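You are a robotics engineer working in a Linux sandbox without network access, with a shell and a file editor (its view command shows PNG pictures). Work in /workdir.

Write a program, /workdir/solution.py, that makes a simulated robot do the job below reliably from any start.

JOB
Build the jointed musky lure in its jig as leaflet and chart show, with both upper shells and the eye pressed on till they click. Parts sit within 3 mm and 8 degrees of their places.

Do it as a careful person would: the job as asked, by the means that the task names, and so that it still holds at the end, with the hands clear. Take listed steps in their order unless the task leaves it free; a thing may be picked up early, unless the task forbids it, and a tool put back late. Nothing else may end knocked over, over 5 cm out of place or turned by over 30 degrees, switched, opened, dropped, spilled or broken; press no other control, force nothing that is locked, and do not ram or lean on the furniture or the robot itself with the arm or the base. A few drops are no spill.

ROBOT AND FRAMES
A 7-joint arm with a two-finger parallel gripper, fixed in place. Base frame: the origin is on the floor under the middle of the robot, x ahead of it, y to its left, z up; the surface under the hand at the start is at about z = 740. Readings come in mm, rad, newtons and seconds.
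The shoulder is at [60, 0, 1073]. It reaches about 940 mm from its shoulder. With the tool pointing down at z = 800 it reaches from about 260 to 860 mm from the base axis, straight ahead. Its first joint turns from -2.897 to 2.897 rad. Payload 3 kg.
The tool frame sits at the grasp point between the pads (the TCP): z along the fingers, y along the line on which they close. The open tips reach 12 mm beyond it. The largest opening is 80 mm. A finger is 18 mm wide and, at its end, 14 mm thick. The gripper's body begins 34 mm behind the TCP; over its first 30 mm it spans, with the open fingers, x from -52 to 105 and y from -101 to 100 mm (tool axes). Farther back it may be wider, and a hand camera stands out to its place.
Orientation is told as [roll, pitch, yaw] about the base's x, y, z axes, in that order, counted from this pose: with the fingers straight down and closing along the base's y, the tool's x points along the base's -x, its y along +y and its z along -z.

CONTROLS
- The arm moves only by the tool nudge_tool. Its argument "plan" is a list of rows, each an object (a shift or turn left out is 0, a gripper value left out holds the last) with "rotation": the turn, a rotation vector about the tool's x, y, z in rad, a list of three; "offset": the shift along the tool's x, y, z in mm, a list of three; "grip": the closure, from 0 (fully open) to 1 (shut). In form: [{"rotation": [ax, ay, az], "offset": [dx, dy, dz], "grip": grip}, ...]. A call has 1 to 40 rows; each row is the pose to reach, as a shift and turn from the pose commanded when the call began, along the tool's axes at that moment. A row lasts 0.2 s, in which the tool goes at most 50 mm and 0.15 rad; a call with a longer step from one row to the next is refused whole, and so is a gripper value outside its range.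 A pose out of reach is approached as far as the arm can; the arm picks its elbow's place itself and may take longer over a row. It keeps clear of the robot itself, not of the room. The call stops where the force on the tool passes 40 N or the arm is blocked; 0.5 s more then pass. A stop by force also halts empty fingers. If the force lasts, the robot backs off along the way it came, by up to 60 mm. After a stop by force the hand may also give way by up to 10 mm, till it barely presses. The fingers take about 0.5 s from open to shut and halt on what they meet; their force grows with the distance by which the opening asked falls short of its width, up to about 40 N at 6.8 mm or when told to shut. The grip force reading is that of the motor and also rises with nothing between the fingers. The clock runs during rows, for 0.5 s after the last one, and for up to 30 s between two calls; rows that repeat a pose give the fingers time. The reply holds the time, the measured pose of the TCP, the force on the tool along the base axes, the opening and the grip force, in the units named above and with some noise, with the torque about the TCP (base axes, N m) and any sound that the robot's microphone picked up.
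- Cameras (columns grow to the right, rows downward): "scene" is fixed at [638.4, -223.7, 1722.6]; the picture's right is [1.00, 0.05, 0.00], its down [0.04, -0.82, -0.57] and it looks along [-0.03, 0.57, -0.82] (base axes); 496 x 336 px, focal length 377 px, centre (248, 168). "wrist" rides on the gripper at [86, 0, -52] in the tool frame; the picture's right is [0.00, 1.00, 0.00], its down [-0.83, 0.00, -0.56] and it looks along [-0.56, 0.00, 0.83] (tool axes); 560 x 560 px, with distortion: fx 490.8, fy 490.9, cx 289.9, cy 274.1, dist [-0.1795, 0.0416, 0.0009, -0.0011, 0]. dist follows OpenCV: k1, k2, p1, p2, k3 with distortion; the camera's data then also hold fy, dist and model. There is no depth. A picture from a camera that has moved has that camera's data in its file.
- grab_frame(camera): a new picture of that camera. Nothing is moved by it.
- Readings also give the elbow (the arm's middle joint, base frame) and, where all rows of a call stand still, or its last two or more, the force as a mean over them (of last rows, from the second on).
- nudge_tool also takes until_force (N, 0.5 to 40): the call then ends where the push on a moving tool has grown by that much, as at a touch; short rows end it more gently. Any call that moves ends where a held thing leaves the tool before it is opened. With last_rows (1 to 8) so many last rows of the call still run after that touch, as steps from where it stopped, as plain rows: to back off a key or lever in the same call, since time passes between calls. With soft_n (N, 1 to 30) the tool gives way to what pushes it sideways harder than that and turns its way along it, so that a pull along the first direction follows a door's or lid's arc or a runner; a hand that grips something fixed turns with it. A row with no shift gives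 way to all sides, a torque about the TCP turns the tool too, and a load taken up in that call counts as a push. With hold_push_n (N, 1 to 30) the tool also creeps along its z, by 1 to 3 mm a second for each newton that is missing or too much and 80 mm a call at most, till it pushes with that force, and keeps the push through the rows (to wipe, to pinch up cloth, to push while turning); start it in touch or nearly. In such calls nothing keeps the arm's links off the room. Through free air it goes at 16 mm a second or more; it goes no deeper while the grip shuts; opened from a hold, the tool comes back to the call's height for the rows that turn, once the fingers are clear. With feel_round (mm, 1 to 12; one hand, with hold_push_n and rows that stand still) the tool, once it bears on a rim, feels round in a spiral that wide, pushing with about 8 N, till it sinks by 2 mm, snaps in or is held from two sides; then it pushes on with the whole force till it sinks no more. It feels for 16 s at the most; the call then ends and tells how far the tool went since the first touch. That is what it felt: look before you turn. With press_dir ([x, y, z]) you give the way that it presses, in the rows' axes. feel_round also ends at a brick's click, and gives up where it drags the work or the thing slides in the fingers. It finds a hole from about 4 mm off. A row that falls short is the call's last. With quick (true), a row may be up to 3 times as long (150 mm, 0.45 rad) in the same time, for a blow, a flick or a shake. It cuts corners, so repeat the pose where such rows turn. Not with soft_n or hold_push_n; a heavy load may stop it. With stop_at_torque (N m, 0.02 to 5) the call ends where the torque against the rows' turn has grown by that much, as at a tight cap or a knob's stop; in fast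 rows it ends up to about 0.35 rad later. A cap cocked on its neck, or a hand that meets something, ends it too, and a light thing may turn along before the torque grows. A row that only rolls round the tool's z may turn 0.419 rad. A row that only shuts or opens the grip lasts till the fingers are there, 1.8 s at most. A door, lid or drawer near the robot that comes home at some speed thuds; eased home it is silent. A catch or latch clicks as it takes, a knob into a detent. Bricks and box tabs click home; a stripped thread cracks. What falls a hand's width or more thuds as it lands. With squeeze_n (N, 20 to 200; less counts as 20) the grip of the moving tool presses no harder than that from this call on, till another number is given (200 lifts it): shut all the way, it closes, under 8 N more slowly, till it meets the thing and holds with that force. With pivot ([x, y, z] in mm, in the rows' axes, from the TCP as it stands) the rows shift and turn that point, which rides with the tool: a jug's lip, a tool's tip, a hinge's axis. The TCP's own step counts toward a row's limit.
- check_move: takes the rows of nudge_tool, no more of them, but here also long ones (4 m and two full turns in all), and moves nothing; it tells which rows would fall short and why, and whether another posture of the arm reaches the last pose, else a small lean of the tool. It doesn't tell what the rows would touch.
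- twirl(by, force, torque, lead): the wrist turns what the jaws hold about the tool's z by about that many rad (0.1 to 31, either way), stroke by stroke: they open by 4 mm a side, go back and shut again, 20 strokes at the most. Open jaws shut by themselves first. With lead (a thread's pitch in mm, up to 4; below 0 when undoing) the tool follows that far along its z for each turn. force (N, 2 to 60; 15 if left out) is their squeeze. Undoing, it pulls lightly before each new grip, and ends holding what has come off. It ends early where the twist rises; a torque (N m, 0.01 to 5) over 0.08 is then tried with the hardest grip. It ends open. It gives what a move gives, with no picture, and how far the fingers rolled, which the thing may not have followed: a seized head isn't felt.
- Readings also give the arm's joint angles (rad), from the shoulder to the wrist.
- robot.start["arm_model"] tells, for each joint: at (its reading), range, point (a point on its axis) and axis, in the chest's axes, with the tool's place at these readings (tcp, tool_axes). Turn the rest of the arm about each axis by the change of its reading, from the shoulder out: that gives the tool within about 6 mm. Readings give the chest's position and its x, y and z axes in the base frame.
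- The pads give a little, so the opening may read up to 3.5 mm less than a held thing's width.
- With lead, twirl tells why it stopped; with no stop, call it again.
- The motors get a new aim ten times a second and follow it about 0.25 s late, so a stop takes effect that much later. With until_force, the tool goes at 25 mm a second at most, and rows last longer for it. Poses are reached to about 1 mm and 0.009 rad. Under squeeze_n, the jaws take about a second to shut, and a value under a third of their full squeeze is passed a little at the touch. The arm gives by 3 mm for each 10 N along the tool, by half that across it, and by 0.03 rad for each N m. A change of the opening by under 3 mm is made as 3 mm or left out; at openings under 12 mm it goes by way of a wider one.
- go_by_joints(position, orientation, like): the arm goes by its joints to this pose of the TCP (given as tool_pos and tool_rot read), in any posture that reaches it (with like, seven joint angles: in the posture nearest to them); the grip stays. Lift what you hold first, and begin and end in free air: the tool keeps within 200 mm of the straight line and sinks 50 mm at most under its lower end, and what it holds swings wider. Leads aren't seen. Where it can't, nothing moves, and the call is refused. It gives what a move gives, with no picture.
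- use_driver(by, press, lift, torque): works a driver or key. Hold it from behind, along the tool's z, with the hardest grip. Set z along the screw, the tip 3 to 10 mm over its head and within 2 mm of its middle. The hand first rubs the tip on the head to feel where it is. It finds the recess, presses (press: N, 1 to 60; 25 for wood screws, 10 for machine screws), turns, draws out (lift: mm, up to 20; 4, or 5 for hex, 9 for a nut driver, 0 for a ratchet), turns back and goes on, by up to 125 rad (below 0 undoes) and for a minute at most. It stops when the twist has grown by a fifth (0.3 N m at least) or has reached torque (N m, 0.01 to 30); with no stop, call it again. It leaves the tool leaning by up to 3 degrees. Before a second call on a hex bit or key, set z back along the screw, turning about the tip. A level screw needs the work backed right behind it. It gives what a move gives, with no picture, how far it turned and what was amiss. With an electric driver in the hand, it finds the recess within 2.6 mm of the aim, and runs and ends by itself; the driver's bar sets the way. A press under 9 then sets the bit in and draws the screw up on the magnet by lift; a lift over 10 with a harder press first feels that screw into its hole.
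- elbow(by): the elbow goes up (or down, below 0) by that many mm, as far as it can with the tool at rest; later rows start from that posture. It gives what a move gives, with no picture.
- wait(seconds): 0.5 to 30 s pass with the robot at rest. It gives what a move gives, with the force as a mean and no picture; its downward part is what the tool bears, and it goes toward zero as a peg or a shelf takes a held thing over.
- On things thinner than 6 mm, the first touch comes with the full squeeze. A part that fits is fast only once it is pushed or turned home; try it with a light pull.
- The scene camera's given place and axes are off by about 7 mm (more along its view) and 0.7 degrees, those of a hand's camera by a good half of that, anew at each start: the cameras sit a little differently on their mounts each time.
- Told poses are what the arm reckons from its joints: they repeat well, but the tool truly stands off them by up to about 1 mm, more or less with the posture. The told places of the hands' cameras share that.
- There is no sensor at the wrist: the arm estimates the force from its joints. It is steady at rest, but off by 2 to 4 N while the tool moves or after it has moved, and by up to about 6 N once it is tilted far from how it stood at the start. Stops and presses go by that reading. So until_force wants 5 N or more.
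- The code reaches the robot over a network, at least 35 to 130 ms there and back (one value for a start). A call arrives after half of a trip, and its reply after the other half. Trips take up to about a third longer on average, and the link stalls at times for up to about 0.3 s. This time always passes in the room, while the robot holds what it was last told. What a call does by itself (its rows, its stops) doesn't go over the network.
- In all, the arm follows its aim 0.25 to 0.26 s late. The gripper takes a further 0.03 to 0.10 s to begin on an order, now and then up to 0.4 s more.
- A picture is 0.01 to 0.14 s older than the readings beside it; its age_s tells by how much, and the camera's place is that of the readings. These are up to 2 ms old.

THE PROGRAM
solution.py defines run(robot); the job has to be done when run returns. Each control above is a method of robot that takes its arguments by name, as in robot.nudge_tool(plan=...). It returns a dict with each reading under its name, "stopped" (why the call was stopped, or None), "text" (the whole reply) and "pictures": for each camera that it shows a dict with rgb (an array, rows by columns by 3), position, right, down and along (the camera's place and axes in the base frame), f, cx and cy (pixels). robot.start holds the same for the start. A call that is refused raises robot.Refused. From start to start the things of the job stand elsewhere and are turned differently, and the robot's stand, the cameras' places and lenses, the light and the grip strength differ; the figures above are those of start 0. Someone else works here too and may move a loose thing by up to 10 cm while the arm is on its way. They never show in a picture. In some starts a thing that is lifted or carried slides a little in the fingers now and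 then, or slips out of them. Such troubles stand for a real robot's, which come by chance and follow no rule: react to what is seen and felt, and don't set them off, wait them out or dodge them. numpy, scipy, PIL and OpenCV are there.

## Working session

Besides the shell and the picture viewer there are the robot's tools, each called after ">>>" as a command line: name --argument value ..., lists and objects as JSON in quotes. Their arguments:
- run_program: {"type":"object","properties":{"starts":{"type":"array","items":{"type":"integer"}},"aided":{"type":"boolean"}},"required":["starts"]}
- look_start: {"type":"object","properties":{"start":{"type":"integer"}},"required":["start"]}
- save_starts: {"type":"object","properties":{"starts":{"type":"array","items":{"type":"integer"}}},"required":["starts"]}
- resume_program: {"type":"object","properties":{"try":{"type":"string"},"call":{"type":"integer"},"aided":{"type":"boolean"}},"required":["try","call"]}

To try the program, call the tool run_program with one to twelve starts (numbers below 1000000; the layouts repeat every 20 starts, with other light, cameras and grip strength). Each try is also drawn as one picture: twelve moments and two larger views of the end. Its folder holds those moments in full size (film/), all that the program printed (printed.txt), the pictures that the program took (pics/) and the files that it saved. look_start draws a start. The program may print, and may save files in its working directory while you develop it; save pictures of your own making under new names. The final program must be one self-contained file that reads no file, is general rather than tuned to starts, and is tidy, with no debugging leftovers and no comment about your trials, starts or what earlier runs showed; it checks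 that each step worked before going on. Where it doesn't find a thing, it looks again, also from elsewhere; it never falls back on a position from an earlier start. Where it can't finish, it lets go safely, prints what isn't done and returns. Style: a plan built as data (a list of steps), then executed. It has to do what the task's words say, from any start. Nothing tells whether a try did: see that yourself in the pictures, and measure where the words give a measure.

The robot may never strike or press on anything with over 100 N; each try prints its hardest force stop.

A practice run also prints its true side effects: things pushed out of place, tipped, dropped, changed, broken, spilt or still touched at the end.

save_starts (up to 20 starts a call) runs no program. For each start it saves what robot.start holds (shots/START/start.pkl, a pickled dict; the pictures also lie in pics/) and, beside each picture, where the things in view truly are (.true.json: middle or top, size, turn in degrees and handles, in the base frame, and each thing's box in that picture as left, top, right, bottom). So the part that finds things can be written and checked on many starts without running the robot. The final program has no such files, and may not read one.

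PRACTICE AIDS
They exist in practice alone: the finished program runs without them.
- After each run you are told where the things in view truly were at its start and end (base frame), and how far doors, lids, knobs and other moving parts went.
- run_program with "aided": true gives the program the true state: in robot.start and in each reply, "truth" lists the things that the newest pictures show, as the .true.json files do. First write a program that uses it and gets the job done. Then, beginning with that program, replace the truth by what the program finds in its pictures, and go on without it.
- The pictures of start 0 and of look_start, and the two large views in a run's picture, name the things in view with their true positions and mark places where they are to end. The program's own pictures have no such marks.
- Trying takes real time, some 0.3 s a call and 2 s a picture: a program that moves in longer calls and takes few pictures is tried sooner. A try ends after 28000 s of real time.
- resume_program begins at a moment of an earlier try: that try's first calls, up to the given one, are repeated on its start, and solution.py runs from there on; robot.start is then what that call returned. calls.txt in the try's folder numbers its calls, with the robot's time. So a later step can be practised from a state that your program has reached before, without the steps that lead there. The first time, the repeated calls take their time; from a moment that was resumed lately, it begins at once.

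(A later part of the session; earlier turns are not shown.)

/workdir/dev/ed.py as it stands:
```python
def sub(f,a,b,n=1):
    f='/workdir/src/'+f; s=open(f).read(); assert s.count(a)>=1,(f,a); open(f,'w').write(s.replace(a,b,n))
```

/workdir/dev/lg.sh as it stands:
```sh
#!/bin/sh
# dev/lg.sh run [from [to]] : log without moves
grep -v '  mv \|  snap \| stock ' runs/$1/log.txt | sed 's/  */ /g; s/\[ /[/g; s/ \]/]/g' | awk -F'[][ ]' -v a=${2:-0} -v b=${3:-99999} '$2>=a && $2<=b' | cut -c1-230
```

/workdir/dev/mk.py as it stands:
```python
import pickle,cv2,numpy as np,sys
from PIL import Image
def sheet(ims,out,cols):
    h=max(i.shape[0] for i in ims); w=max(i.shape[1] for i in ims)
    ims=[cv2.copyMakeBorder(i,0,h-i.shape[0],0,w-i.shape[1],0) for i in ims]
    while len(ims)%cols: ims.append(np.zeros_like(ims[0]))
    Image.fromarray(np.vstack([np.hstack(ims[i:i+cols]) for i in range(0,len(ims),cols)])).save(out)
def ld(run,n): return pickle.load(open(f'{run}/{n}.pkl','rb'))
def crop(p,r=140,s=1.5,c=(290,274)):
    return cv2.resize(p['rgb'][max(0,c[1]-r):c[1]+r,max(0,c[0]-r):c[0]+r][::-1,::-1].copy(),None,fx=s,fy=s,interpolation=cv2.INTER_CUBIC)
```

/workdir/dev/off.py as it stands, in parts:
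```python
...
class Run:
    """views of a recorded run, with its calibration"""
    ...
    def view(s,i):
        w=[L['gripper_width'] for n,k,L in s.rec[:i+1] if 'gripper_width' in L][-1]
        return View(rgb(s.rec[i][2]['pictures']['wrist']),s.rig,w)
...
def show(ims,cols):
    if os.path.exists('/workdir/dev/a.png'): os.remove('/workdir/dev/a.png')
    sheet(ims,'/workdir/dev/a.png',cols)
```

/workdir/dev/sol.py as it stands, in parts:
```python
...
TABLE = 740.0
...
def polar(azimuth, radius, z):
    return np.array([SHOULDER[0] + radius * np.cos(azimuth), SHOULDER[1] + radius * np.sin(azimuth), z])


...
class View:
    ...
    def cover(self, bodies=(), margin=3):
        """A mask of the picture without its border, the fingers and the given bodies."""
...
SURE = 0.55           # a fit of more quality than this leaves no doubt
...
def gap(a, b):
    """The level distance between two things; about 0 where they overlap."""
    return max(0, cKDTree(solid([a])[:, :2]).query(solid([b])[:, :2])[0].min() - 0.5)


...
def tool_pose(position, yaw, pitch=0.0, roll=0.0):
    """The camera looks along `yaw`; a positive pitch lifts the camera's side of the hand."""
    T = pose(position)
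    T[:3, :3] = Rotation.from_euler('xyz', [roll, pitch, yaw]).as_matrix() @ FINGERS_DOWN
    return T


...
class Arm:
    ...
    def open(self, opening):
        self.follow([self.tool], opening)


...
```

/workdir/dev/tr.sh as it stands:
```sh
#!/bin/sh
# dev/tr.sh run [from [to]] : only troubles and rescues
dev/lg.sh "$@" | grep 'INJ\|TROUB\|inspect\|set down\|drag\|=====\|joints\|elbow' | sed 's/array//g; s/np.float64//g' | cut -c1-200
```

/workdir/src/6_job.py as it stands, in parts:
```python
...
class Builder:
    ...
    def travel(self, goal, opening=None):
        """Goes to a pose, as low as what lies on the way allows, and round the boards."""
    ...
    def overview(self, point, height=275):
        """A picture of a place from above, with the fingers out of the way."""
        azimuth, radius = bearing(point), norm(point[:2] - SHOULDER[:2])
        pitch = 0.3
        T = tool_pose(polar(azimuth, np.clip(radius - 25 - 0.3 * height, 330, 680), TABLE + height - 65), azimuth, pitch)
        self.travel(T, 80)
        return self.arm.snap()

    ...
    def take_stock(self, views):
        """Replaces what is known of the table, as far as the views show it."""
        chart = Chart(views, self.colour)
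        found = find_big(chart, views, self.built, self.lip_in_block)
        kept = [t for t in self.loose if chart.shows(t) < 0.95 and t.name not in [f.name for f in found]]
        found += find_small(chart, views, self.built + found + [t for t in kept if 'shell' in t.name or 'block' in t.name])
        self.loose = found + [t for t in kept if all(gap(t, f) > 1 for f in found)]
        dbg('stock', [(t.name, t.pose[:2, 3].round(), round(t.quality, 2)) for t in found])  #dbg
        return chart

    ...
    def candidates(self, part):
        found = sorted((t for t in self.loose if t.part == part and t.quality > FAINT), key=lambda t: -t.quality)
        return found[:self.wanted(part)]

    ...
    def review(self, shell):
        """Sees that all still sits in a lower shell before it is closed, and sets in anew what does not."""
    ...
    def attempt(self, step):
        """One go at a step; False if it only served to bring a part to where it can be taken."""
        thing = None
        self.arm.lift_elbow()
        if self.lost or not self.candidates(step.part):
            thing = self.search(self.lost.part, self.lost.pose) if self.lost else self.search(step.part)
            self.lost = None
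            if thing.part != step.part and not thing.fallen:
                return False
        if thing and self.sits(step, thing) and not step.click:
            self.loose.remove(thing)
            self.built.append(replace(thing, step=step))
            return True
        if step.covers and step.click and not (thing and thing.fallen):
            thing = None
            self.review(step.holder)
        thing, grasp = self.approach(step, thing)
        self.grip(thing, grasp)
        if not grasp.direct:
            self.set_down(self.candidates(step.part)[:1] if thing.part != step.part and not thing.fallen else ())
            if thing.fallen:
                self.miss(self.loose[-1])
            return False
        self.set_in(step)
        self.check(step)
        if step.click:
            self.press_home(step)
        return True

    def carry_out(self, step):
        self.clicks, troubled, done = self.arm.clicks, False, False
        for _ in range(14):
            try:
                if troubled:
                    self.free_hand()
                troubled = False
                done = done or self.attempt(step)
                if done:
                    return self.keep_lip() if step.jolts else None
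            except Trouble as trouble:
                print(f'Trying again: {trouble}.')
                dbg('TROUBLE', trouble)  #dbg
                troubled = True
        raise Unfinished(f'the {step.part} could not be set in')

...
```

>>> run_program --starts '[43,47,52,51]' --aided true

```text
start 43: the program crashed; ended at 830 s after 478 calls; force stops 0; side effects: none; picture: runs/020_start43/film.png
truly, at the start (base frame, mm): lower head shell middle [307.0, 426.0, 749.0], turned -15.0 degrees; lower tail shell middle [230.0, 650.0, 749.0], turned -150.0 degrees; wire hanger middle [334.0, 623.0, 748.0], turned -42.0 degrees; wire hanger middle [585.0, 506.0, 748.0], turned 41.0 degrees; wire hanger middle [341.0, 735.0, 748.0], turned -70.0 degrees; joint link middle [299.0, 794.0, 748.0], turned -116.0 degrees; large ballast slug middle [425.0, 288.0, 748.0], turned -20.0 degrees; small ballast slug middle [607.0, 137.0, 748.0], turned 3.0 degrees; rattle chamber middle [629.0, 460.0, 748.0], turned -27.0 degrees; diving lip middle [719.0, 433.0, 763.0], turned -17.0 degrees; upper head shell middle [829.0, 259.0, 751.0], turned -56.0 degrees; upper tail shell middle [725.0, 176.0, 749.0], turned -56.0 degrees; glass eye middle [504.0, 306.0, 745.0], turned 158.0 degrees
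truly, at the end (base frame, mm): lower head shell middle [569.0, 387.0, 761.0], turned -45.0 degrees; lower tail shell middle [461.0, 493.0, 761.0], turned -45.0 degrees; wire hanger middle [628.0, 328.0, 769.0], turned -44.0 degrees; wire hanger middle [564.0, 359.0, 769.0], turned -135.0 degrees; joint link middle [502.0, 453.0, 769.0], turned 135.0 degrees; large ballast slug middle [554.0, 392.0, 769.0], turned -20.0 degrees; rattle chamber middle [541.0, 422.0, 769.0], turned -115.0 degrees; diving lip middle [577.0, 330.0, 770.0], turned -45.0 degrees; upper head shell middle [599.0, 76.0, 751.0], turned -87.0 degrees; upper tail shell middle [461.0, 493.0, 779.0], turned -45.0 degrees; glass eye middle [504.0, 306.0, 745.0], turned 158.0 degrees; slotted block middle [718.0, 428.0, 747.0], turned -17.0 degrees; lure chart middle [912.0, 492.0, 873.0], turned -51.0 degrees
Trying again: the part has slipped from the fingers.
Trying again: the rattle chamber is not where it was.
Trying again: the part has slipped from the fingers.
Trying again: the part has slipped from the fingers.
Trying again: the part has slipped from the fingers.
Traceback (most recent call last):
  File "solution.py", line 2019, in run
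    globals().get('dev_run', _run)(Recorder(robot))
    ~~~~~~~~~~~~~~~~~~~~~~~~~~~~~~^^^^^^^^^^^^^^^^^
  File "solution.py", line 1971, in run
    builder.carry_out(todo[0])
    ~~~~~~~~~~~~~~~~~^^^^^^^^^
  File "solution.py", line 2061, in _wrong_once
    else: _carry(b, step)
          ~~~~~~^^^^^^^^^
  File "solution.py", line 1938, in carry_out
    done = done or self.attempt(step)
                   ~~~~~~~~~~~~^^^^^^
  File "solution.py", line 1918, in attempt
    thing, grasp = self.approach(step, thing)
                   ~~~~~~~~~~~~~^^^^^^^^^^^^^
  File "solution.py", line 1622, in approach
    thing, grasp = self.choose(step, [thing] if thing else self.candidates(step.part))
                   ~~~~~~~~~~~^^^^^^^^^^^^^^^^^^^^^^^^^^^^^^^^^^^^^^^^^^^^^^^^^^^^^^^^
  File "solution.py", line 1593, in choose
    first, grasps = things[0], indirect_grasps(things[0])
                    ~~~~~~^^^
IndexError: list index out of range

start 47: the program ran to its end; ended at 1095 s after 614 calls; force stops 0; side effects: none; picture: runs/020_start47/film.png
truly, at the start (base frame, mm): lower head shell middle [186.0, 701.0, 749.0], turned -45.0 degrees; lower tail shell middle [87.0, 664.0, 749.0], turned -25.0 degrees; wire hanger middle [338.0, 796.0, 748.0], turned -167.0 degrees; wire hanger middle [342.0, 702.0, 748.0], turned -112.0 degrees; wire hanger middle [206.0, 789.0, 748.0], turned 132.0 degrees; wire hanger middle [312.0, 724.0, 748.0], turned -126.0 degrees; joint link middle [458.0, 647.0, 748.0], turned 82.0 degrees; large ballast slug middle [357.0, 450.0, 748.0], turned -21.0 degrees; small ballast slug middle [633.0, 355.0, 748.0], turned -178.0 degrees; rattle chamber middle [689.0, 329.0, 748.0], turned -34.0 degrees; diving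 lip middle [589.0, 572.0, 763.0], turned -61.0 degrees; upper head shell middle [490.0, 266.0, 751.0], turned 127.0 degrees; upper tail shell middle [758.0, 227.0, 749.0], turned 113.0 degrees; glass eye middle [525.0, 591.0, 745.0], turned -79.0 degrees
truly, at the end (base frame, mm): lower head shell middle [498.0, 458.0, 761.0], turned -45.0 degrees; lower tail shell middle [390.0, 564.0, 761.0], turned -44.0 degrees; wire hanger middle [493.0, 430.0, 769.0], turned -136.0 degrees; wire hanger middle [556.0, 399.0, 769.0], turned -46.0 degrees; wire hanger middle [370.0, 560.0, 769.0], turned -136.0 degrees; joint link middle [431.0, 524.0, 769.0], turned -46.0 degrees; diving lip middle [506.0, 401.0, 770.0], turned -45.0 degrees; upper head shell middle [498.0, 458.0, 781.0], turned -45.0 degrees; upper tail shell middle [390.0, 564.0, 779.0], turned -44.0 degrees; glass eye middle [534.0, 421.0, 793.0], turned 161.0 degrees; slotted block middle [584.0, 570.0, 747.0], turned -61.0 degrees
Trying again: the part has slipped from the fingers.
Trying again: the part has slipped from the fingers.
Trying again: there was no room to take the small slug.
Trying again: the small slug is not where it was.
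Trying again: the part has slipped from the fingers.
Trying again: the part has slipped from the fingers.
Trying again: the part has slipped from the fingers.
Trying again: the part has slipped from the fingers.
The lure is built.

start 52: the program ran to its end; ended at 1084 s after 602 calls; force stops 0; side effects: none; picture: runs/020_start52/film.png
truly, at the start (base frame, mm): lower head shell middle [242.0, 570.0, 749.0], turned 45.0 degrees; lower tail shell middle [380.0, 623.0, 749.0], turned -47.0 degrees; wire hanger middle [307.0, 720.0, 748.0], turned 91.0 degrees; wire hanger middle [380.0, 531.0, 748.0], turned -18.0 degrees; wire hanger middle [434.0, 719.0, 748.0], turned -10.0 degrees; wire hanger middle [343.0, 776.0, 748.0], turned 18.0 degrees; joint link middle [515.0, 610.0, 748.0], turned 154.0 degrees; large ballast slug middle [421.0, 379.0, 748.0], turned 123.0 degrees; small ballast slug middle [830.0, 309.0, 748.0], turned 46.0 degrees; rattle chamber middle [615.0, 472.0, 748.0], turned 118.0 degrees; diving lip middle [754.0, 322.0, 763.0], turned -68.0 degrees; upper head shell middle [805.0, 101.0, 751.0], turned 178.0 degrees; upper tail shell middle [577.0, 228.0, 749.0], turned 131.0 degrees; glass eye middle [744.0, 200.0, 745.0], turned -147.0 degrees
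truly, at the end (base frame, mm): lower head shell middle [604.0, 352.0, 761.0], turned -45.0 degrees; lower tail shell middle [496.0, 459.0, 761.0], turned -44.0 degrees; wire hanger middle [476.0, 453.0, 769.0], turned -134.0 degrees; wire hanger middle [461.0, 491.0, 769.0], turned 137.0 degrees; wire hanger middle [599.0, 324.0, 769.0], turned -136.0 degrees; joint link middle [538.0, 419.0, 769.0], turned 135.0 degrees; diving lip middle [613.0, 295.0, 770.0], turned -45.0 degrees; upper head shell middle [604.0, 352.0, 781.0], turned -45.0 degrees; upper tail shell middle [496.0, 459.0, 779.0], turned -44.0 degrees; glass eye middle [640.0, 315.0, 793.0], turned -171.0 degrees; slotted block middle [749.0, 322.0, 747.0], turned -67.0 degrees
Trying again: the part has slipped from the fingers.
Trying again: the part has slipped from the fingers.
Trying again: the part has slipped from the fingers.
Trying again: the upper tail shell is not where it was.
Trying again: the wire hanger has slid in the fingers.
Trying again: the part has slipped from the fingers.
Trying again: the wire hanger has slid in the fingers.
Trying again: the part has slipped from the fingers.
Trying again: there was no room to take the wire hanger.
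Trying again: the part has slipped from the fingers.
The lure is built.

start 51: the program ran to its end; ended at 613 s after 357 calls; force stops 0; side effects: none; picture: runs/020_start51/film.png
truly, at the start (base frame, mm): lower head shell middle [282.0, 710.0, 749.0], turned 166.0 degrees; lower tail shell middle [199.0, 424.0, 749.0], turned -110.0 degrees; wire hanger middle [355.0, 441.0, 748.0], turned -178.0 degrees; joint link middle [500.0, 597.0, 748.0], turned 123.0 degrees; large ballast slug middle [532.0, 247.0, 748.0], turned -28.0 degrees; rattle chamber middle [571.0, 534.0, 748.0], turned 176.0 degrees; diving lip middle [664.0, 445.0, 763.0], turned -30.0 degrees; upper head shell middle [805.0, 271.0, 751.0], turned -35.0 degrees; upper tail shell middle [638.0, 59.0, 749.0], turned 5.0 degrees; glass eye middle [875.0, 163.0, 745.0], turned -164.0 degrees
truly, at the end (base frame, mm): lower head shell middle [568.0, 388.0, 761.0], turned -45.0 degrees; lower tail shell middle [461.0, 493.0, 761.0], turned -45.0 degrees; wire hanger middle [563.0, 360.0, 769.0], turned -135.0 degrees; wire hanger middle [627.0, 330.0, 769.0], turned -44.0 degrees; wire hanger middle [426.0, 526.0, 769.0], turned 136.0 degrees; wire hanger middle [441.0, 489.0, 769.0], turned -134.0 degrees; joint link middle [502.0, 453.0, 769.0], turned 135.0 degrees; diving lip middle [577.0, 332.0, 770.0], turned -45.0 degrees; upper head shell middle [568.0, 388.0, 781.0], turned -44.0 degrees; upper tail shell middle [461.0, 493.0, 779.0], turned -45.0 degrees; glass eye middle [605.0, 352.0, 793.0], turned -105.0 degrees; slotted block middle [661.0, 441.0, 747.0], turned -30.0 degrees
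Trying again: the rattle chamber has slid in the fingers.
Trying again: the part has slipped from the fingers.
Trying again: the glass eye is not where it was.
The lure is built.
```

```bash
cd /workdir; for s in 43 47 52; do echo "--- $s"; dev/tr.sh 020_start$s | grep -v "=====\|TROUBLE the part has sl\|elbow" | sed 's/inspect \([a-z ]*\) \[[^]]*\]/inspect \1/' | cut -c1-175; done
```

```text
--- 43
[57 91s] set down 0.36 [82.77 719.64] [-0. -10. 5.53] 754.93
[83 130s] INJECTED slip rattle chamber [541.81 422.56 808.28]
[96 151s] inspect rattle chamber rattle chamber 0.75 4 -> (([595.56, 450.79, 748.47]), 0.71, 90, True, '| true [0.1 -0.5] dz 10.5 dyaw 180 tilt 90')
[98 163s] TROUBLE the rattle chamber is not where it was
[109 180s] inspect rattle chamber rattle chamber 0.53 4 -> (([624.93, 408.18, 748.46]), 0.66, 90, True, '| true [-0.6 -1.2] dz 11.5 dyaw 180 tilt 90')
[115 195s] set down 12.26 [501.01 189.5] [0. 0. 32.] 754.46
[129 220s] inspect rattle chamber rattle chamber 0.52 4 -> (([509.85, 202.32, 748.43]), 0.67, 90, True, '| true [-0.6 -1.3] dz 11.4 dyaw -180 tilt 90')
[135 236s] set down 2.02 [501.01 189.5] [0. 53. -56.2] 757.9
[149 265s] inspect rattle chamber rattle chamber 0.84 4 -> (([502.18, 189.4 , 740.]), 0.61, 0, False, '| true [0.2 -0.6] dz 0.0 dyaw 145 tilt 180')
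[171 294s] INJECTED slip small slug [587.91 253.06 786.38]
[184 315s] inspect small slug small slug 0.41 4 -> (([594.96, 192.88, 747.44]), 0.62, 90, True, '| true [-0.5 -1.3] dz 10.4 dyaw -180 tilt 90')
[190 329s] set down 3.98 [551.18 137.26] [0. 54. 72.12] 758.4
[205 357s] inspect small slug small slug 0.8 4 -> (([551.77, 138.57, 740.]), 0.71, 0, False, '| true [-0.2 -0.4] dz 0.0 dyaw -17 tilt 180')
[287 484s] set down 1.02 [361.21 653.97] [-0. -30. -34.99] 756.82
[300 507s] INJECTED slip wire hanger [442.81 590.96 787.88]
[314 531s] inspect wire hanger wire hanger 0.72 4 -> (([405.29, 623.22, 740.]), 0.64, 0, False, '| true [-0.5 -0.4] dz 0.0 dyaw -1 tilt 0')
[327 551s] INJECTED wrong hanger
[337 565s] INJECTED slip diving lip [606.01 346.86 823.08]
[350 585s] inspect diving lip diving lip 0 4 -> (([663.23, 396.72, 740.38]), 0.65, 27, True, '| true [-0.9 -1.2] dz 26.5 dyaw 0 tilt 26')
[356 615s] set down 0.47 [551.18 137.26] [0. -12. -0.75] 761.0
[370 641s] inspect diving lip diving lip 0 4 -> (([551.13, 137.05, 740.]), 0.62, 0, False, '| true [-0.9 -0.9] dz 0.0 dyaw 0 tilt 0')
[417 719s] inspect wire hanger wire hanger 0 4 -> (([615.91, 335.97, 762.37]), 0.59, 9, True, '| true [-0.4 -1.2] dz 11.2 dyaw 1 tilt 6')
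[423 739s] set down 0.0 [580.07 145.34] [0. 0. 1.4] 763.2
[437 763s] inspect wire hanger wire hanger 0.72 4 -> (([581.44, 145.14, 740.]), 0.61, 0, False, '| true [-0.3 -0.5] dz 0.0 dyaw -0 tilt 0')
[460 795s] set down 0.71 [594.78 74.91] [0. 20. 86.32] 756.37
[478 830s] inspect wire hanger wire hanger 0 4 -> (([618.37, 335.58, 761.74]), 0.58, 1, True, '| true [-0.8 -1.] dz 0.6 dyaw -0 tilt 0')
--- 47
[86 130s] INJECTED slip small slug [518.65 475.54 803.]
[99 151s] inspect small slug small slug 0.56 4 -> (([612.08, 423.46, 747.47]), 0.67, 90, True, '| true [-0.3 0.1] dz 9.5 dyaw -180 tilt 90')
[107 167s] set down 7.67 [664.19 391.6] [0. 54. -77.81] 758.4
[122 203s] inspect small slug small slug 0.8 4 -> (([666.66, 389.76, 740.]), 0.74, 0, False, '| true [-0.3 -0.2] dz 0.0 dyaw -58 tilt 180')
[130 213s] INJECTED slip small slug [417.05 545.04 809.9]
[143 236s] inspect small slug small slug 0 4 -> (([484.02, 518.07, 752.19]), 0.67, 1, True, '| true [0. 0.1] dz 0.2 dyaw 149 tilt 180')
[143 236s] drag small slug (([487.46, 521.65, 782.32]), ([45. , 77.94, 0.]))
[147 267s] TROUBLE there was no room to take the small slug
[158 284s] inspect small slug small slug 0.54 4 -> (([507.42, 544.85, 747.46]), 0.64, 90, True, '| true [-0.1 0.] dz 8.5 dyaw -179 tilt 90')
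[166 304s] set down 12.26 [256.6 470.58] [0. 0. -20.93] 753.46
[180 329s] inspect small slug small slug 0.49 4 -> (([259.79, 466.94, 747.45]), 0.67, 90, True, '| true [-0.6 0.1] dz 10.5 dyaw -180 tilt 90')
[182 342s] TROUBLE the small slug is not where it was
[193 360s] inspect small slug small slug 0.48 4 -> (([202.23, 379.92, 747.46]), 0.68, 90, True, '| true [0.1 -0.6] dz 9.5 dyaw 1 tilt 90')
[199 377s] set down 1.61 [215.12 454.25] [0. -34. 43.9] 755.98
[213 404s] inspect small slug small slug 0.83 4 -> (([214.8 , 454.45, 740.]), 0.73, 0, False, '| true [-0.2 -0.6] dz 0.0 dyaw 13 tilt 180')
[235 432s] INJECTED slip large slug [465.35 462.94 809.7]
[248 453s] inspect large slug large slug 0.64 4 -> (([371.04, 430.15, 740.]), 0.75, 0, False, '| true [0. 0.1] dz 0.0 dyaw 79 tilt 180')
[270 481s] INJECTED slip wire hanger [334.05 698.54 790.]
[283 505s] inspect wire hanger wire hanger 0.38 4 -> (([318.78, 709.22, 746.]), 0.62, 90, True, '| true [0.5 -0.] dz 6.5 dyaw 1 tilt 90')
[290 523s] set down 0.02 [207.86 550.49] [0. 0. -35.84] 753.96
[316 563s] INJECTED slip wire hanger [329.55 654.94 794.4]
[329 588s] inspect wire hanger wire hanger 0.77 4 -> (([294.63, 698.08, 740.]), 0.66, 0, False, '| true [-0.5 0.3] dz 0.0 dyaw -1 tilt 0')
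[337 600s] INJECTED slip wire hanger [347.55 626.94 808.1]
[350 620s] inspect wire hanger wire hanger 0 4 -> (([326.13, 696.12, 746.]), 0.61, 90, True, '| true [-0.5 -0.7] dz 6.8 dyaw 0 tilt 90')
[356 638s] set down 12.26 [207.86 550.49] [0. 0. -43.35] 754.5
[370 663s] inspect wire hanger wire hanger 0.52 4 -> (([198.76, 564.61, 745.99]), 0.58, 90, True, '| true [-0.5 -0.6] dz 6.3 dyaw 1 tilt 90')
[376 679s] set down 3.27 [165.02 529.69] [0. -34. 42.67] 755.98
[391 708s] inspect wire hanger wire hanger 0.71 4 -> (([164.34, 529.91, 740.]), 0.64, 0, False, '| true [0.2 -0.1] dz 0.0 dyaw 1 tilt 180')
[414 742s] set down 1.16 [207.86 550.49] [0. 35. 132.34] 756.67
[454 807s] inspect wire hanger wire hanger 0.71 4 -> (([297.28, 672.3 , 741.77]), 0.66, 16, True, '| true [-0.7 -0.3] dz 13.1 dyaw -2 tilt 16')
[462 825s] set down 0.0 [207.86 550.49] [0. 0. 66.54] 754.0
[476 850s] inspect wire hanger wire hanger 0.8 4 -> (([208.29, 551.08, 740.]), 0.67, 0, False, '| true [-0.4 -0.3] dz 0.0 dyaw -1 tilt 0')
[489 874s] INJECTED wrong hanger
[540 963s] inspect wire hanger wire hanger 0 4 -> (([546.91, 407.42, 762.58]), 0.61, 6, True, '| true [0.1 0.] dz 10.8 dyaw -1 tilt 6')
[546 984s] set down 0.0 [629.53 269.33] [0. 0. 36.71] 763.2
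[560 1008s] inspect wire hanger wire hanger 0.72 4 -> (([629.57, 269.33, 740.]), 0.59, 0, False, '| true [0.3 0.1] dz 0.0 dyaw 1 tilt 0')
--- 52
[87 131s] set down 0.86 [670.14 156.92] [0. -25. 61.35] 756.82
[140 210s] inspect wire hanger wire hanger 0.47 4 -> (([393.65, 517.7 , 746.]), 0.55, 90, True, '| true [0.5 0.2] dz 6.9 dyaw -0 tilt 90')
[148 232s] set down 6.04 [298.11 416.78] [-0. 52. -29.77] 756.1
[162 258s] inspect wire hanger wire hanger 0.77 4 -> (([298.64, 417.65, 740.]), 0.64, 0, False, '| true [0.1 -0.4] dz 0.0 dyaw 0 tilt 0')
[170 268s] INJECTED slip wire hanger [343.23 442.31 786.74]
[183 290s] inspect wire hanger wire hanger 0.75 4 -> (([296.39, 418.07, 740.]), 0.64, 0, False, '| true [0.5 0.4] dz 0.0 dyaw -0 tilt 180')
[238 391s] INJECTED wrong hanger
[248 403s] INJECTED slip diving lip [678.43 307.51 822.24]
[261 426s] inspect diving lip diving lip 0 4 -> (([759.23, 287.62, 755.78]), 0.94, 90, True, '| true [0.8 0.] dz 1.9 dyaw 165 tilt 90')
[267 456s] set down 1.77 [566.43 60.24] [-0. 56. 61.67] 761.26
[282 484s] inspect diving lip diving lip 0 4 -> (([567.42, 60.97, 740.]), 0.64, 0, False, '| true [1.4 -0.] dz 0.0 dyaw 0 tilt 0')
[305 531s] TROUBLE the upper tail shell is not where it was
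[316 549s] inspect upper tail shell upper tail shell 0.95 4 -> (([530.12, 269.55, 740.]), 0.77, 0, False, '| true [1.1 0.6] dz 0.0 dyaw 0 tilt 0')
[344 600s] inspect wire hanger wire hanger 0 4 -> (([654.11, 300.89, 762.44]), 0.62, 7, True, '| true [0.8 0.4] dz 10.9 dyaw -1 tilt 6')
[350 619s] set down 0.0 [670.14 156.92] [0. 0. 13.19] 763.2
[364 644s] inspect wire hanger wire hanger 0.71 4 -> (([671.7 , 157.41, 740.]), 0.67, 0, False, '| true [0.7 -0.] dz 0.0 dyaw -1 tilt 0')
[373 659s] TROUBLE the wire hanger has slid in the fingers
[374 660s] set down 0.03 [561.29 93.84] [0. 0. 134.33] 763.1
[386 678s] INJECTED slip wire hanger [654.13 302.51 814.34]
[399 702s] inspect wire hanger wire hanger 0 4 -> (([651.41, 212.79, 746.]), 0.57, 90, True, '| true [1.1 -0.3] dz 6.5 dyaw -1 tilt 90')
[405 716s] set down 12.26 [620.27 104.88] [0. 0. 117.92] 756.2
[419 743s] inspect wire hanger wire hanger 0.44 4 -> (([610.49, 117.52, 745.99]), 0.61, 90, True, '| true [1.1 -1.] dz 6.4 dyaw -1 tilt 90')
[427 765s] set down 6.19 [596.22 63.78] [-0. 52. 32.12] 756.1
[441 792s] inspect wire hanger wire hanger 0.76 4 -> (([596.9 , 64.99, 740.]), 0.67, 0, False, '| true [1.3 -0.4] dz 0.0 dyaw 0 tilt 0')
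[450 812s] TROUBLE the wire hanger has slid in the fingers
[451 814s] set down 0.02 [561.29 93.84] [0. 0. 132.97] 764.05
[463 831s] INJECTED slip wire hanger [654.53 303.01 818.54]
[476 855s] inspect wire hanger wire hanger 0.28 4 -> (([618.48, 225.25, 745.95]), 0.59, 90, True, '| true [1.3 -0.9] dz 15.5 dyaw -3 tilt 90')
[476 855s] drag wire hanger (([619.34, 237.44, 766.03]), ([23.29, -86.93, 0.]))
[480 874s] TROUBLE there was no room to take the wire hanger
[491 892s] inspect wire hanger wire hanger 0.45 4 -> (([622.73, 196.31, 746.]), 0.57, 90, True, '| true [1.1 0.6] dz 6.9 dyaw 2 tilt 90')
[499 908s] set down 6.04 [561.29 93.84] [0. 52. 46.82] 756.1
[513 935s] inspect wire hanger wire hanger 0.76 4 -> (([563.45, 93.49, 740.]), 0.66, 0, False, '| true [1.1 0.3] dz 0.0 dyaw -0 tilt 180')
[537 967s] INJECTED slip upper head shell [745.63 216.81 797.14]
[550 989s] inspect upper head shell upper head shell 0.84 4 -> (([756.75, 181.79, 740.]), 0.81, 0, False, '| true [0.8 -0.2] dz 0.0 dyaw 0 tilt 0')
[564 1018s] inspect wire hanger wire hanger 0 4 -> (([654.82, 302.34, 762.02]), 0.63, 1, True, '| true [0.5 0.7] dz 0.8 dyaw 0 tilt 180')
```

```bash
cd /workdir; dev/lg.sh 020_start43 425 480 | cut -c1-150; grep stock runs/020_start43/log.txt | tail -3 | sed 's/array//g' | cut -c1-400
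```

```text
[437 763s] inspect wire hanger wire hanger [581.6 145.37 740.] 0.72 4 -> (array([581.44, 145.14, 740.]), 0.61, 0, False, '| true [-0.3 -0.5] dz 0.0 dy
[437 763s] choose wire hanger [581.44 145.14] cost 0.26 direct True open 27.88 [0. 0. 37.08]
[439 768s] look wire hanger 0.62 moved [0.44 0.14] 0.53 | true [0.2 -0.4] dz 0.0 dyaw 0 tilt 0
[443 772s] shut 10.1 11.88 0.57 [0.09 -0.49 -0.12] -1.15 | true [0.5 -0.3] dz 0.0 dyaw -1 tilt 0
[446 778s] in hand 0.59 0.57 [0.11 0.28 -0.] 0.51 | true [-0.6 0.] dz 0.2 dyaw -1 tilt 0
[446 778s] refit lower head shell 0.76 [-0.07 0.2] -0.08 | true [0.1 -0.9] dz 0.0 dyaw -0 tilt 0
[448 782s] proud 0.57 [0.42 0.07]
[451 784s] refit lower head shell 0.81 [0.14 -0.38] 0.18 | true [-0.8 -1.3] dz 0.0 dyaw 0 tilt 0
[451 784s] wire 0.86 0.63
[451 784s] check wire hanger 0.64 [0.57 -0.08] 0.81 | true [-1. -0.8] dz 0.0 dyaw -0 tilt 0
[453 786s] check diving lip 0.67 [-0.76 -1.06] -0.22 | true [-0.3 -0.6] dz 0.0 dyaw -1 tilt 0
[453 786s] choose upper head shell [828.73 257.68] cost 4.1 direct False open 80.0 [0. 20. 120.86]
[455 789s] look upper head shell 0.78 moved [-0.45 0.38] -0.31 | true [-0.7 -0.9] dz 0.0 dyaw 0 tilt 0
[459 794s] shut 53.2 60.16 0.4 [-0.93 2.24 -0.83] 17.07 | true [-2.5 -3.9] dz 0.0 dyaw 4 tilt 1
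[460 795s] set down 0.71 [594.78 74.91] [0. 20. 86.32] 756.37
[466 808s] check rattle chamber 0.7 [0.31 0.54] 0.0 | true [-0.5 -0.8] dz 0.0 dyaw 145 tilt 180
[466 808s] check large slug 0.72 [-0.2 0.46] -0.0 | true [-0.4 -0.9] dz 0.0 dyaw 20 tilt 0
[466 808s] wire 0.94 0.57
[466 808s] check wire hanger 0.64 [-1.05 0.28] -0.44 | true [0.1 -0.6] dz 0.0 dyaw 1 tilt 0
[468 812s] check diving lip 0.66 [-0.61 -1.13] 0.28 | true [-0.2 -0.7] dz 0.0 dyaw -0 tilt 0
[468 812s] wire 0.55 118.11
[468 812s] check wire hanger 0.0 [1.13 0.22] 8.76 | true [0.8 0.5] dz 0.0 dyaw 8 tilt 0
[478 830s] inspect wire hanger wire hanger [618.16 335.81 761.] 0 4 -> (array([618.37, 335.58, 761.74]), 0.58, 1, True, '| true [-0.8 -1.] dz 0.6 dyaw
[409 706s] stock [('glass eye', ([503., 305.]), 0.94)]
[429 750s] stock [('wire hanger', ([582., 145.]), 0.72), ('glass eye', ([503., 306.]), 0.92)]
[470 817s] stock [('wire hanger', ([611., 147.]), 0.21), ('glass eye', ([504., 305.]), 0.92)]
```

```bash
cd /workdir/dev; python3 - <<'E'
from off import *
ims=[]
for run,i in (('020_start43',466),('020_start52',552),('020_start51',None)):
    r=Run(run)
    if i is None or r.rec[i][0]!='grab_frame':
        import re; i=int(re.findall(r'\[(\d+) \d+s\] check small slug',open(r.dir+'/log.txt').read())[-1]) if i is None else [j for j in range(i-2,i+3) if r.rec[j][0]=='grab_frame'][-1]
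    v=r.view(i); im=np.clip(v.image*1.2,0,255).astype(np.uint8); im[v.cover()==0]//=2; ims.append(im[::-1,::-1].copy())
show(ims,3)
E
cd ..; grep -h "\] wire " runs/020_start*/log.txt | awk '{printf "%s/%s ", $4,$5}'
```

```text
0.86/1.17 0.78/0.64 0.8/0.18 0.86/1.13 0.84/0.54 0.87/0.75 0.92/1.11 0.71/84.14 0.86/0.63 0.94/0.57 0.55/118.11 0.86/0.47 0.83/1.28 0.88/0.36 0.93/0.64 0.89/1.06 0.9/0.01 0.76/79.07 0.86/2.19 0.88/2.64 0.87/0.07 0.85/0.97 0.88/0.66 0.93/0.92 0.89/1.41 0.92/1.36 0.94/5.47 0.79/84.95 0.87/0.11 0.85/0.33 0.81/0.15 0.83/1.47 0.91/0.82 0.86/0.8 0.89/0.19 0.93/0.48 0.94/0.4 0.8/86.62 0.91/0.04 0.95/0.33 0.61/112.08 
```

View /workdir/dev/a.png

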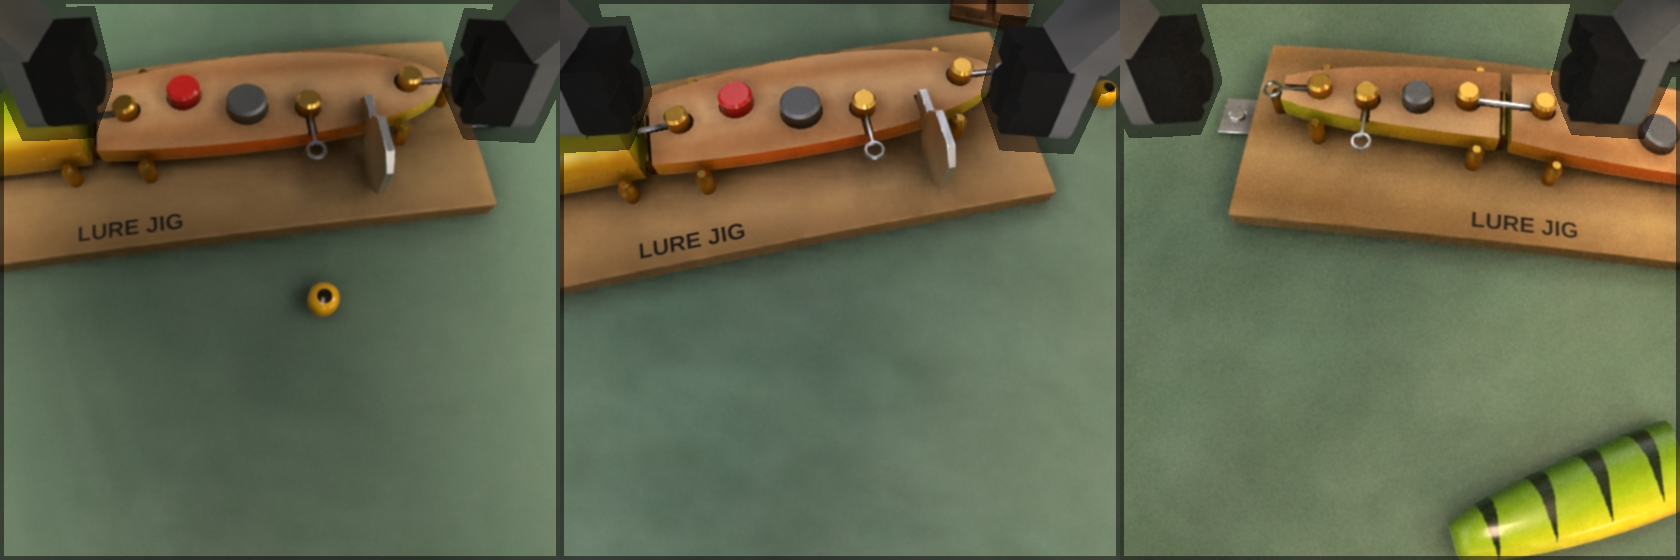

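```bash
cd /workdir/dev; python3 - <<'E'
from ed import sub
sub('6_job.py','''        pitch = 0.3
        T = tool_pose(polar(azimuth, np.clip(radius - 25 - 0.3 * height, 330, 680), TABLE + height - 65), azimuth, pitch)
        self.travel(T, 80)
''','''        self.travel(tool_pose(polar(azimuth, np.clip(radius + 55 - 0.3 * height, 350, 680), TABLE + height - 65), azimuth, 0.3), 80)
''')
sub('6_job.py','''        self.loose = found + [t for t in kept if all(gap(t, f) > 1 for f in found)]
''','''        kept = [t for t in kept if all(gap(t, f) > 1 for f in found if f.quality > min(t.quality, SURE))]
        self.loose = kept + [f for f in found if all(gap(t, f) > 1 for t in kept)]
''')
sub('6_job.py','''            thing = None
            self.review(step.holder)
''','''            thing = None
            self.review(step.holder)
            if not self.candidates(step.part):
                return False
''')
sub('6_job.py','for _ in range(14):','for _ in range(20):')
E
sed -n '/def attempt/,/^def run/p' ../src/6_job.py; cd ..; dev/lg.sh 020_start51 | grep -A12 "TROUBLE the glass" | cut -c1-160
```

```text
    def attempt(self, step):
        """One go at a step; False if it only served to bring a part to where it can be taken."""
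        thing = None
        self.arm.lift_elbow()
        if self.lost or not self.candidates(step.part):
            thing = self.search(self.lost.part, self.lost.pose) if self.lost else self.search(step.part)
            self.lost = None
            if thing.part != step.part and not thing.fallen:
                return False
        if thing and self.sits(step, thing) and not step.click:
            self.loose.remove(thing)
            self.built.append(replace(thing, step=step))
            return True
        if step.covers and step.click and not (thing and thing.fallen):
            thing = None
            self.review(step.holder)
            if not self.candidates(step.part):
                return False
        thing, grasp = self.approach(step, thing)
        self.grip(thing, grasp)
        if not grasp.direct:
            self.set_down(self.candidates(step.part)[:1] if thing.part != step.part and not thing.fallen else ())
            if thing.fallen:
                self.miss(self.loose[-1])
            return False
        self.set_in(step)
        self.check(step)
        if step.click:
            self.press_home(step)
        return True

    def carry_out(self, step):
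        self.clicks, troubled, done = self.arm.clicks, False, False
        for _ in range(20):
            try:
                if troubled:
                    self.free_hand()
                troubled = False
                done = done or self.attempt(step)
                if done:
                    return self.keep_lip() if step.jolts else None
            except Trouble as trouble:
                print(f'Trying again: {trouble}.')
                dbg('TROUBLE', trouble)  #dbg
                troubled = True
        raise Unfinished(f'the {step.part} could not be set in')

    def free_hand(self):
        """Backs off after a trouble, and sets down what is still held."""
        arm = self.arm
        arm.line(raised(arm.tool, 25), step=8)
        if self.held and arm.opening < 0.4 * self.width:
            T = arm.tool @ self.held.pose
            back = self.source[:2, 3] - T[:2, 3]
            self.lost = Thing(self.held.name, level(*T[:2, 3] + back * min(1, 40 / (norm(back) + 1)), TABLE, yaw_of(T)))
            self.held = None
        if self.held:
            self.set_down()

    def withdraw(self):
        if self.held:
            self.free_hand()
        self.overview(self.built[0].pose[:3, 3] if self.built else self.arm.tool[:3, 3])


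def run(robot):
[328 561s] TROUBLE the glass eye is not where it was
[339 582s] inspect glass eye glass eye [875.57 67.85 740.] 0.96 4 -> (array([875.74, 68.2 , 740.]), 0.94, 0, False, '| true [-0.3 0.2] dz 0.0 dyaw 166 tilt 0')
[339 582s] choose glass eye [875.74 68.2] cost 1.78 direct True open 30.84 [0. -10. 7.92]
[341 588s] look glass eye 0.98 moved [-0.3 -0.18] -0.0 | true [-0.6 0.] dz 0.0 dyaw 166 tilt 0
[345 593s] shut 13.9 14.84 0.82 [0.84 -0.31 -0.31] -0.0 | true [-1.5 -0.4] dz 0.0 dyaw 166 tilt 0
[348 599s] in hand 0.73 0.82 [-0.02 0.06 0.] -0.0 | true [-0.3 -1.3] dz -0.3 dyaw 166 tilt 0
[348 599s] refit upper head shell 0.62 [-0.47 0.49] -0.11 | true [-0.3 0.3] dz 0.0 dyaw -0 tilt 0
[350 603s] proud 0.13 [1.18 -0.19]
[353 606s] refit upper head shell 0.64 [0.69 0.57] -0.18 | true [0.4 0.9] dz 0.0 dyaw -0 tilt 0
[353 606s] check glass eye 0.99 [0.56 -0.65] 0.0 | true [0.5 -0.3] dz 0.2 dyaw 166 tilt 0
[355 609s] refit upper head shell 0.75 [-0.57 -0.81] 0.35 | true [-0.2 0.] dz 0.0 dyaw 0 tilt 0
[355 609s] lip out 0.47 [0.01 0.11] -3.8 | true [1.6 0.2] dz 0.0 dyaw -3 tilt 0
```

```bash
cd /workdir; ls; wc -l src/*.py; cat build.sh final.sh
```

```text
build.sh
dev
final.sh
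pics
runs
shots
solution.py
src
start0
   77 src/0_base.py
  152 src/1_shapes.py
  228 src/2_fit.py
  241 src/3_find.py
  176 src/3_trace.py
  157 src/4_arm.py
  284 src/5_room.py
  666 src/6_job.py
 1981 total
#!/bin/sh
# ./build.sh [extra files appended for development]
cat src/[0-9]*.py > dev/sol.py
cat dev/sol.py "$@" > solution.py
#!/bin/sh
# the program without development lines
cat src/[0-9]*.py | grep -v '#dbg$' > solution.py
python3 -m pyflakes solution.py 2>/dev/null; python3 -c "import ast;ast.parse(open('solution.py').read())"; grep -c dbg solution.py
```

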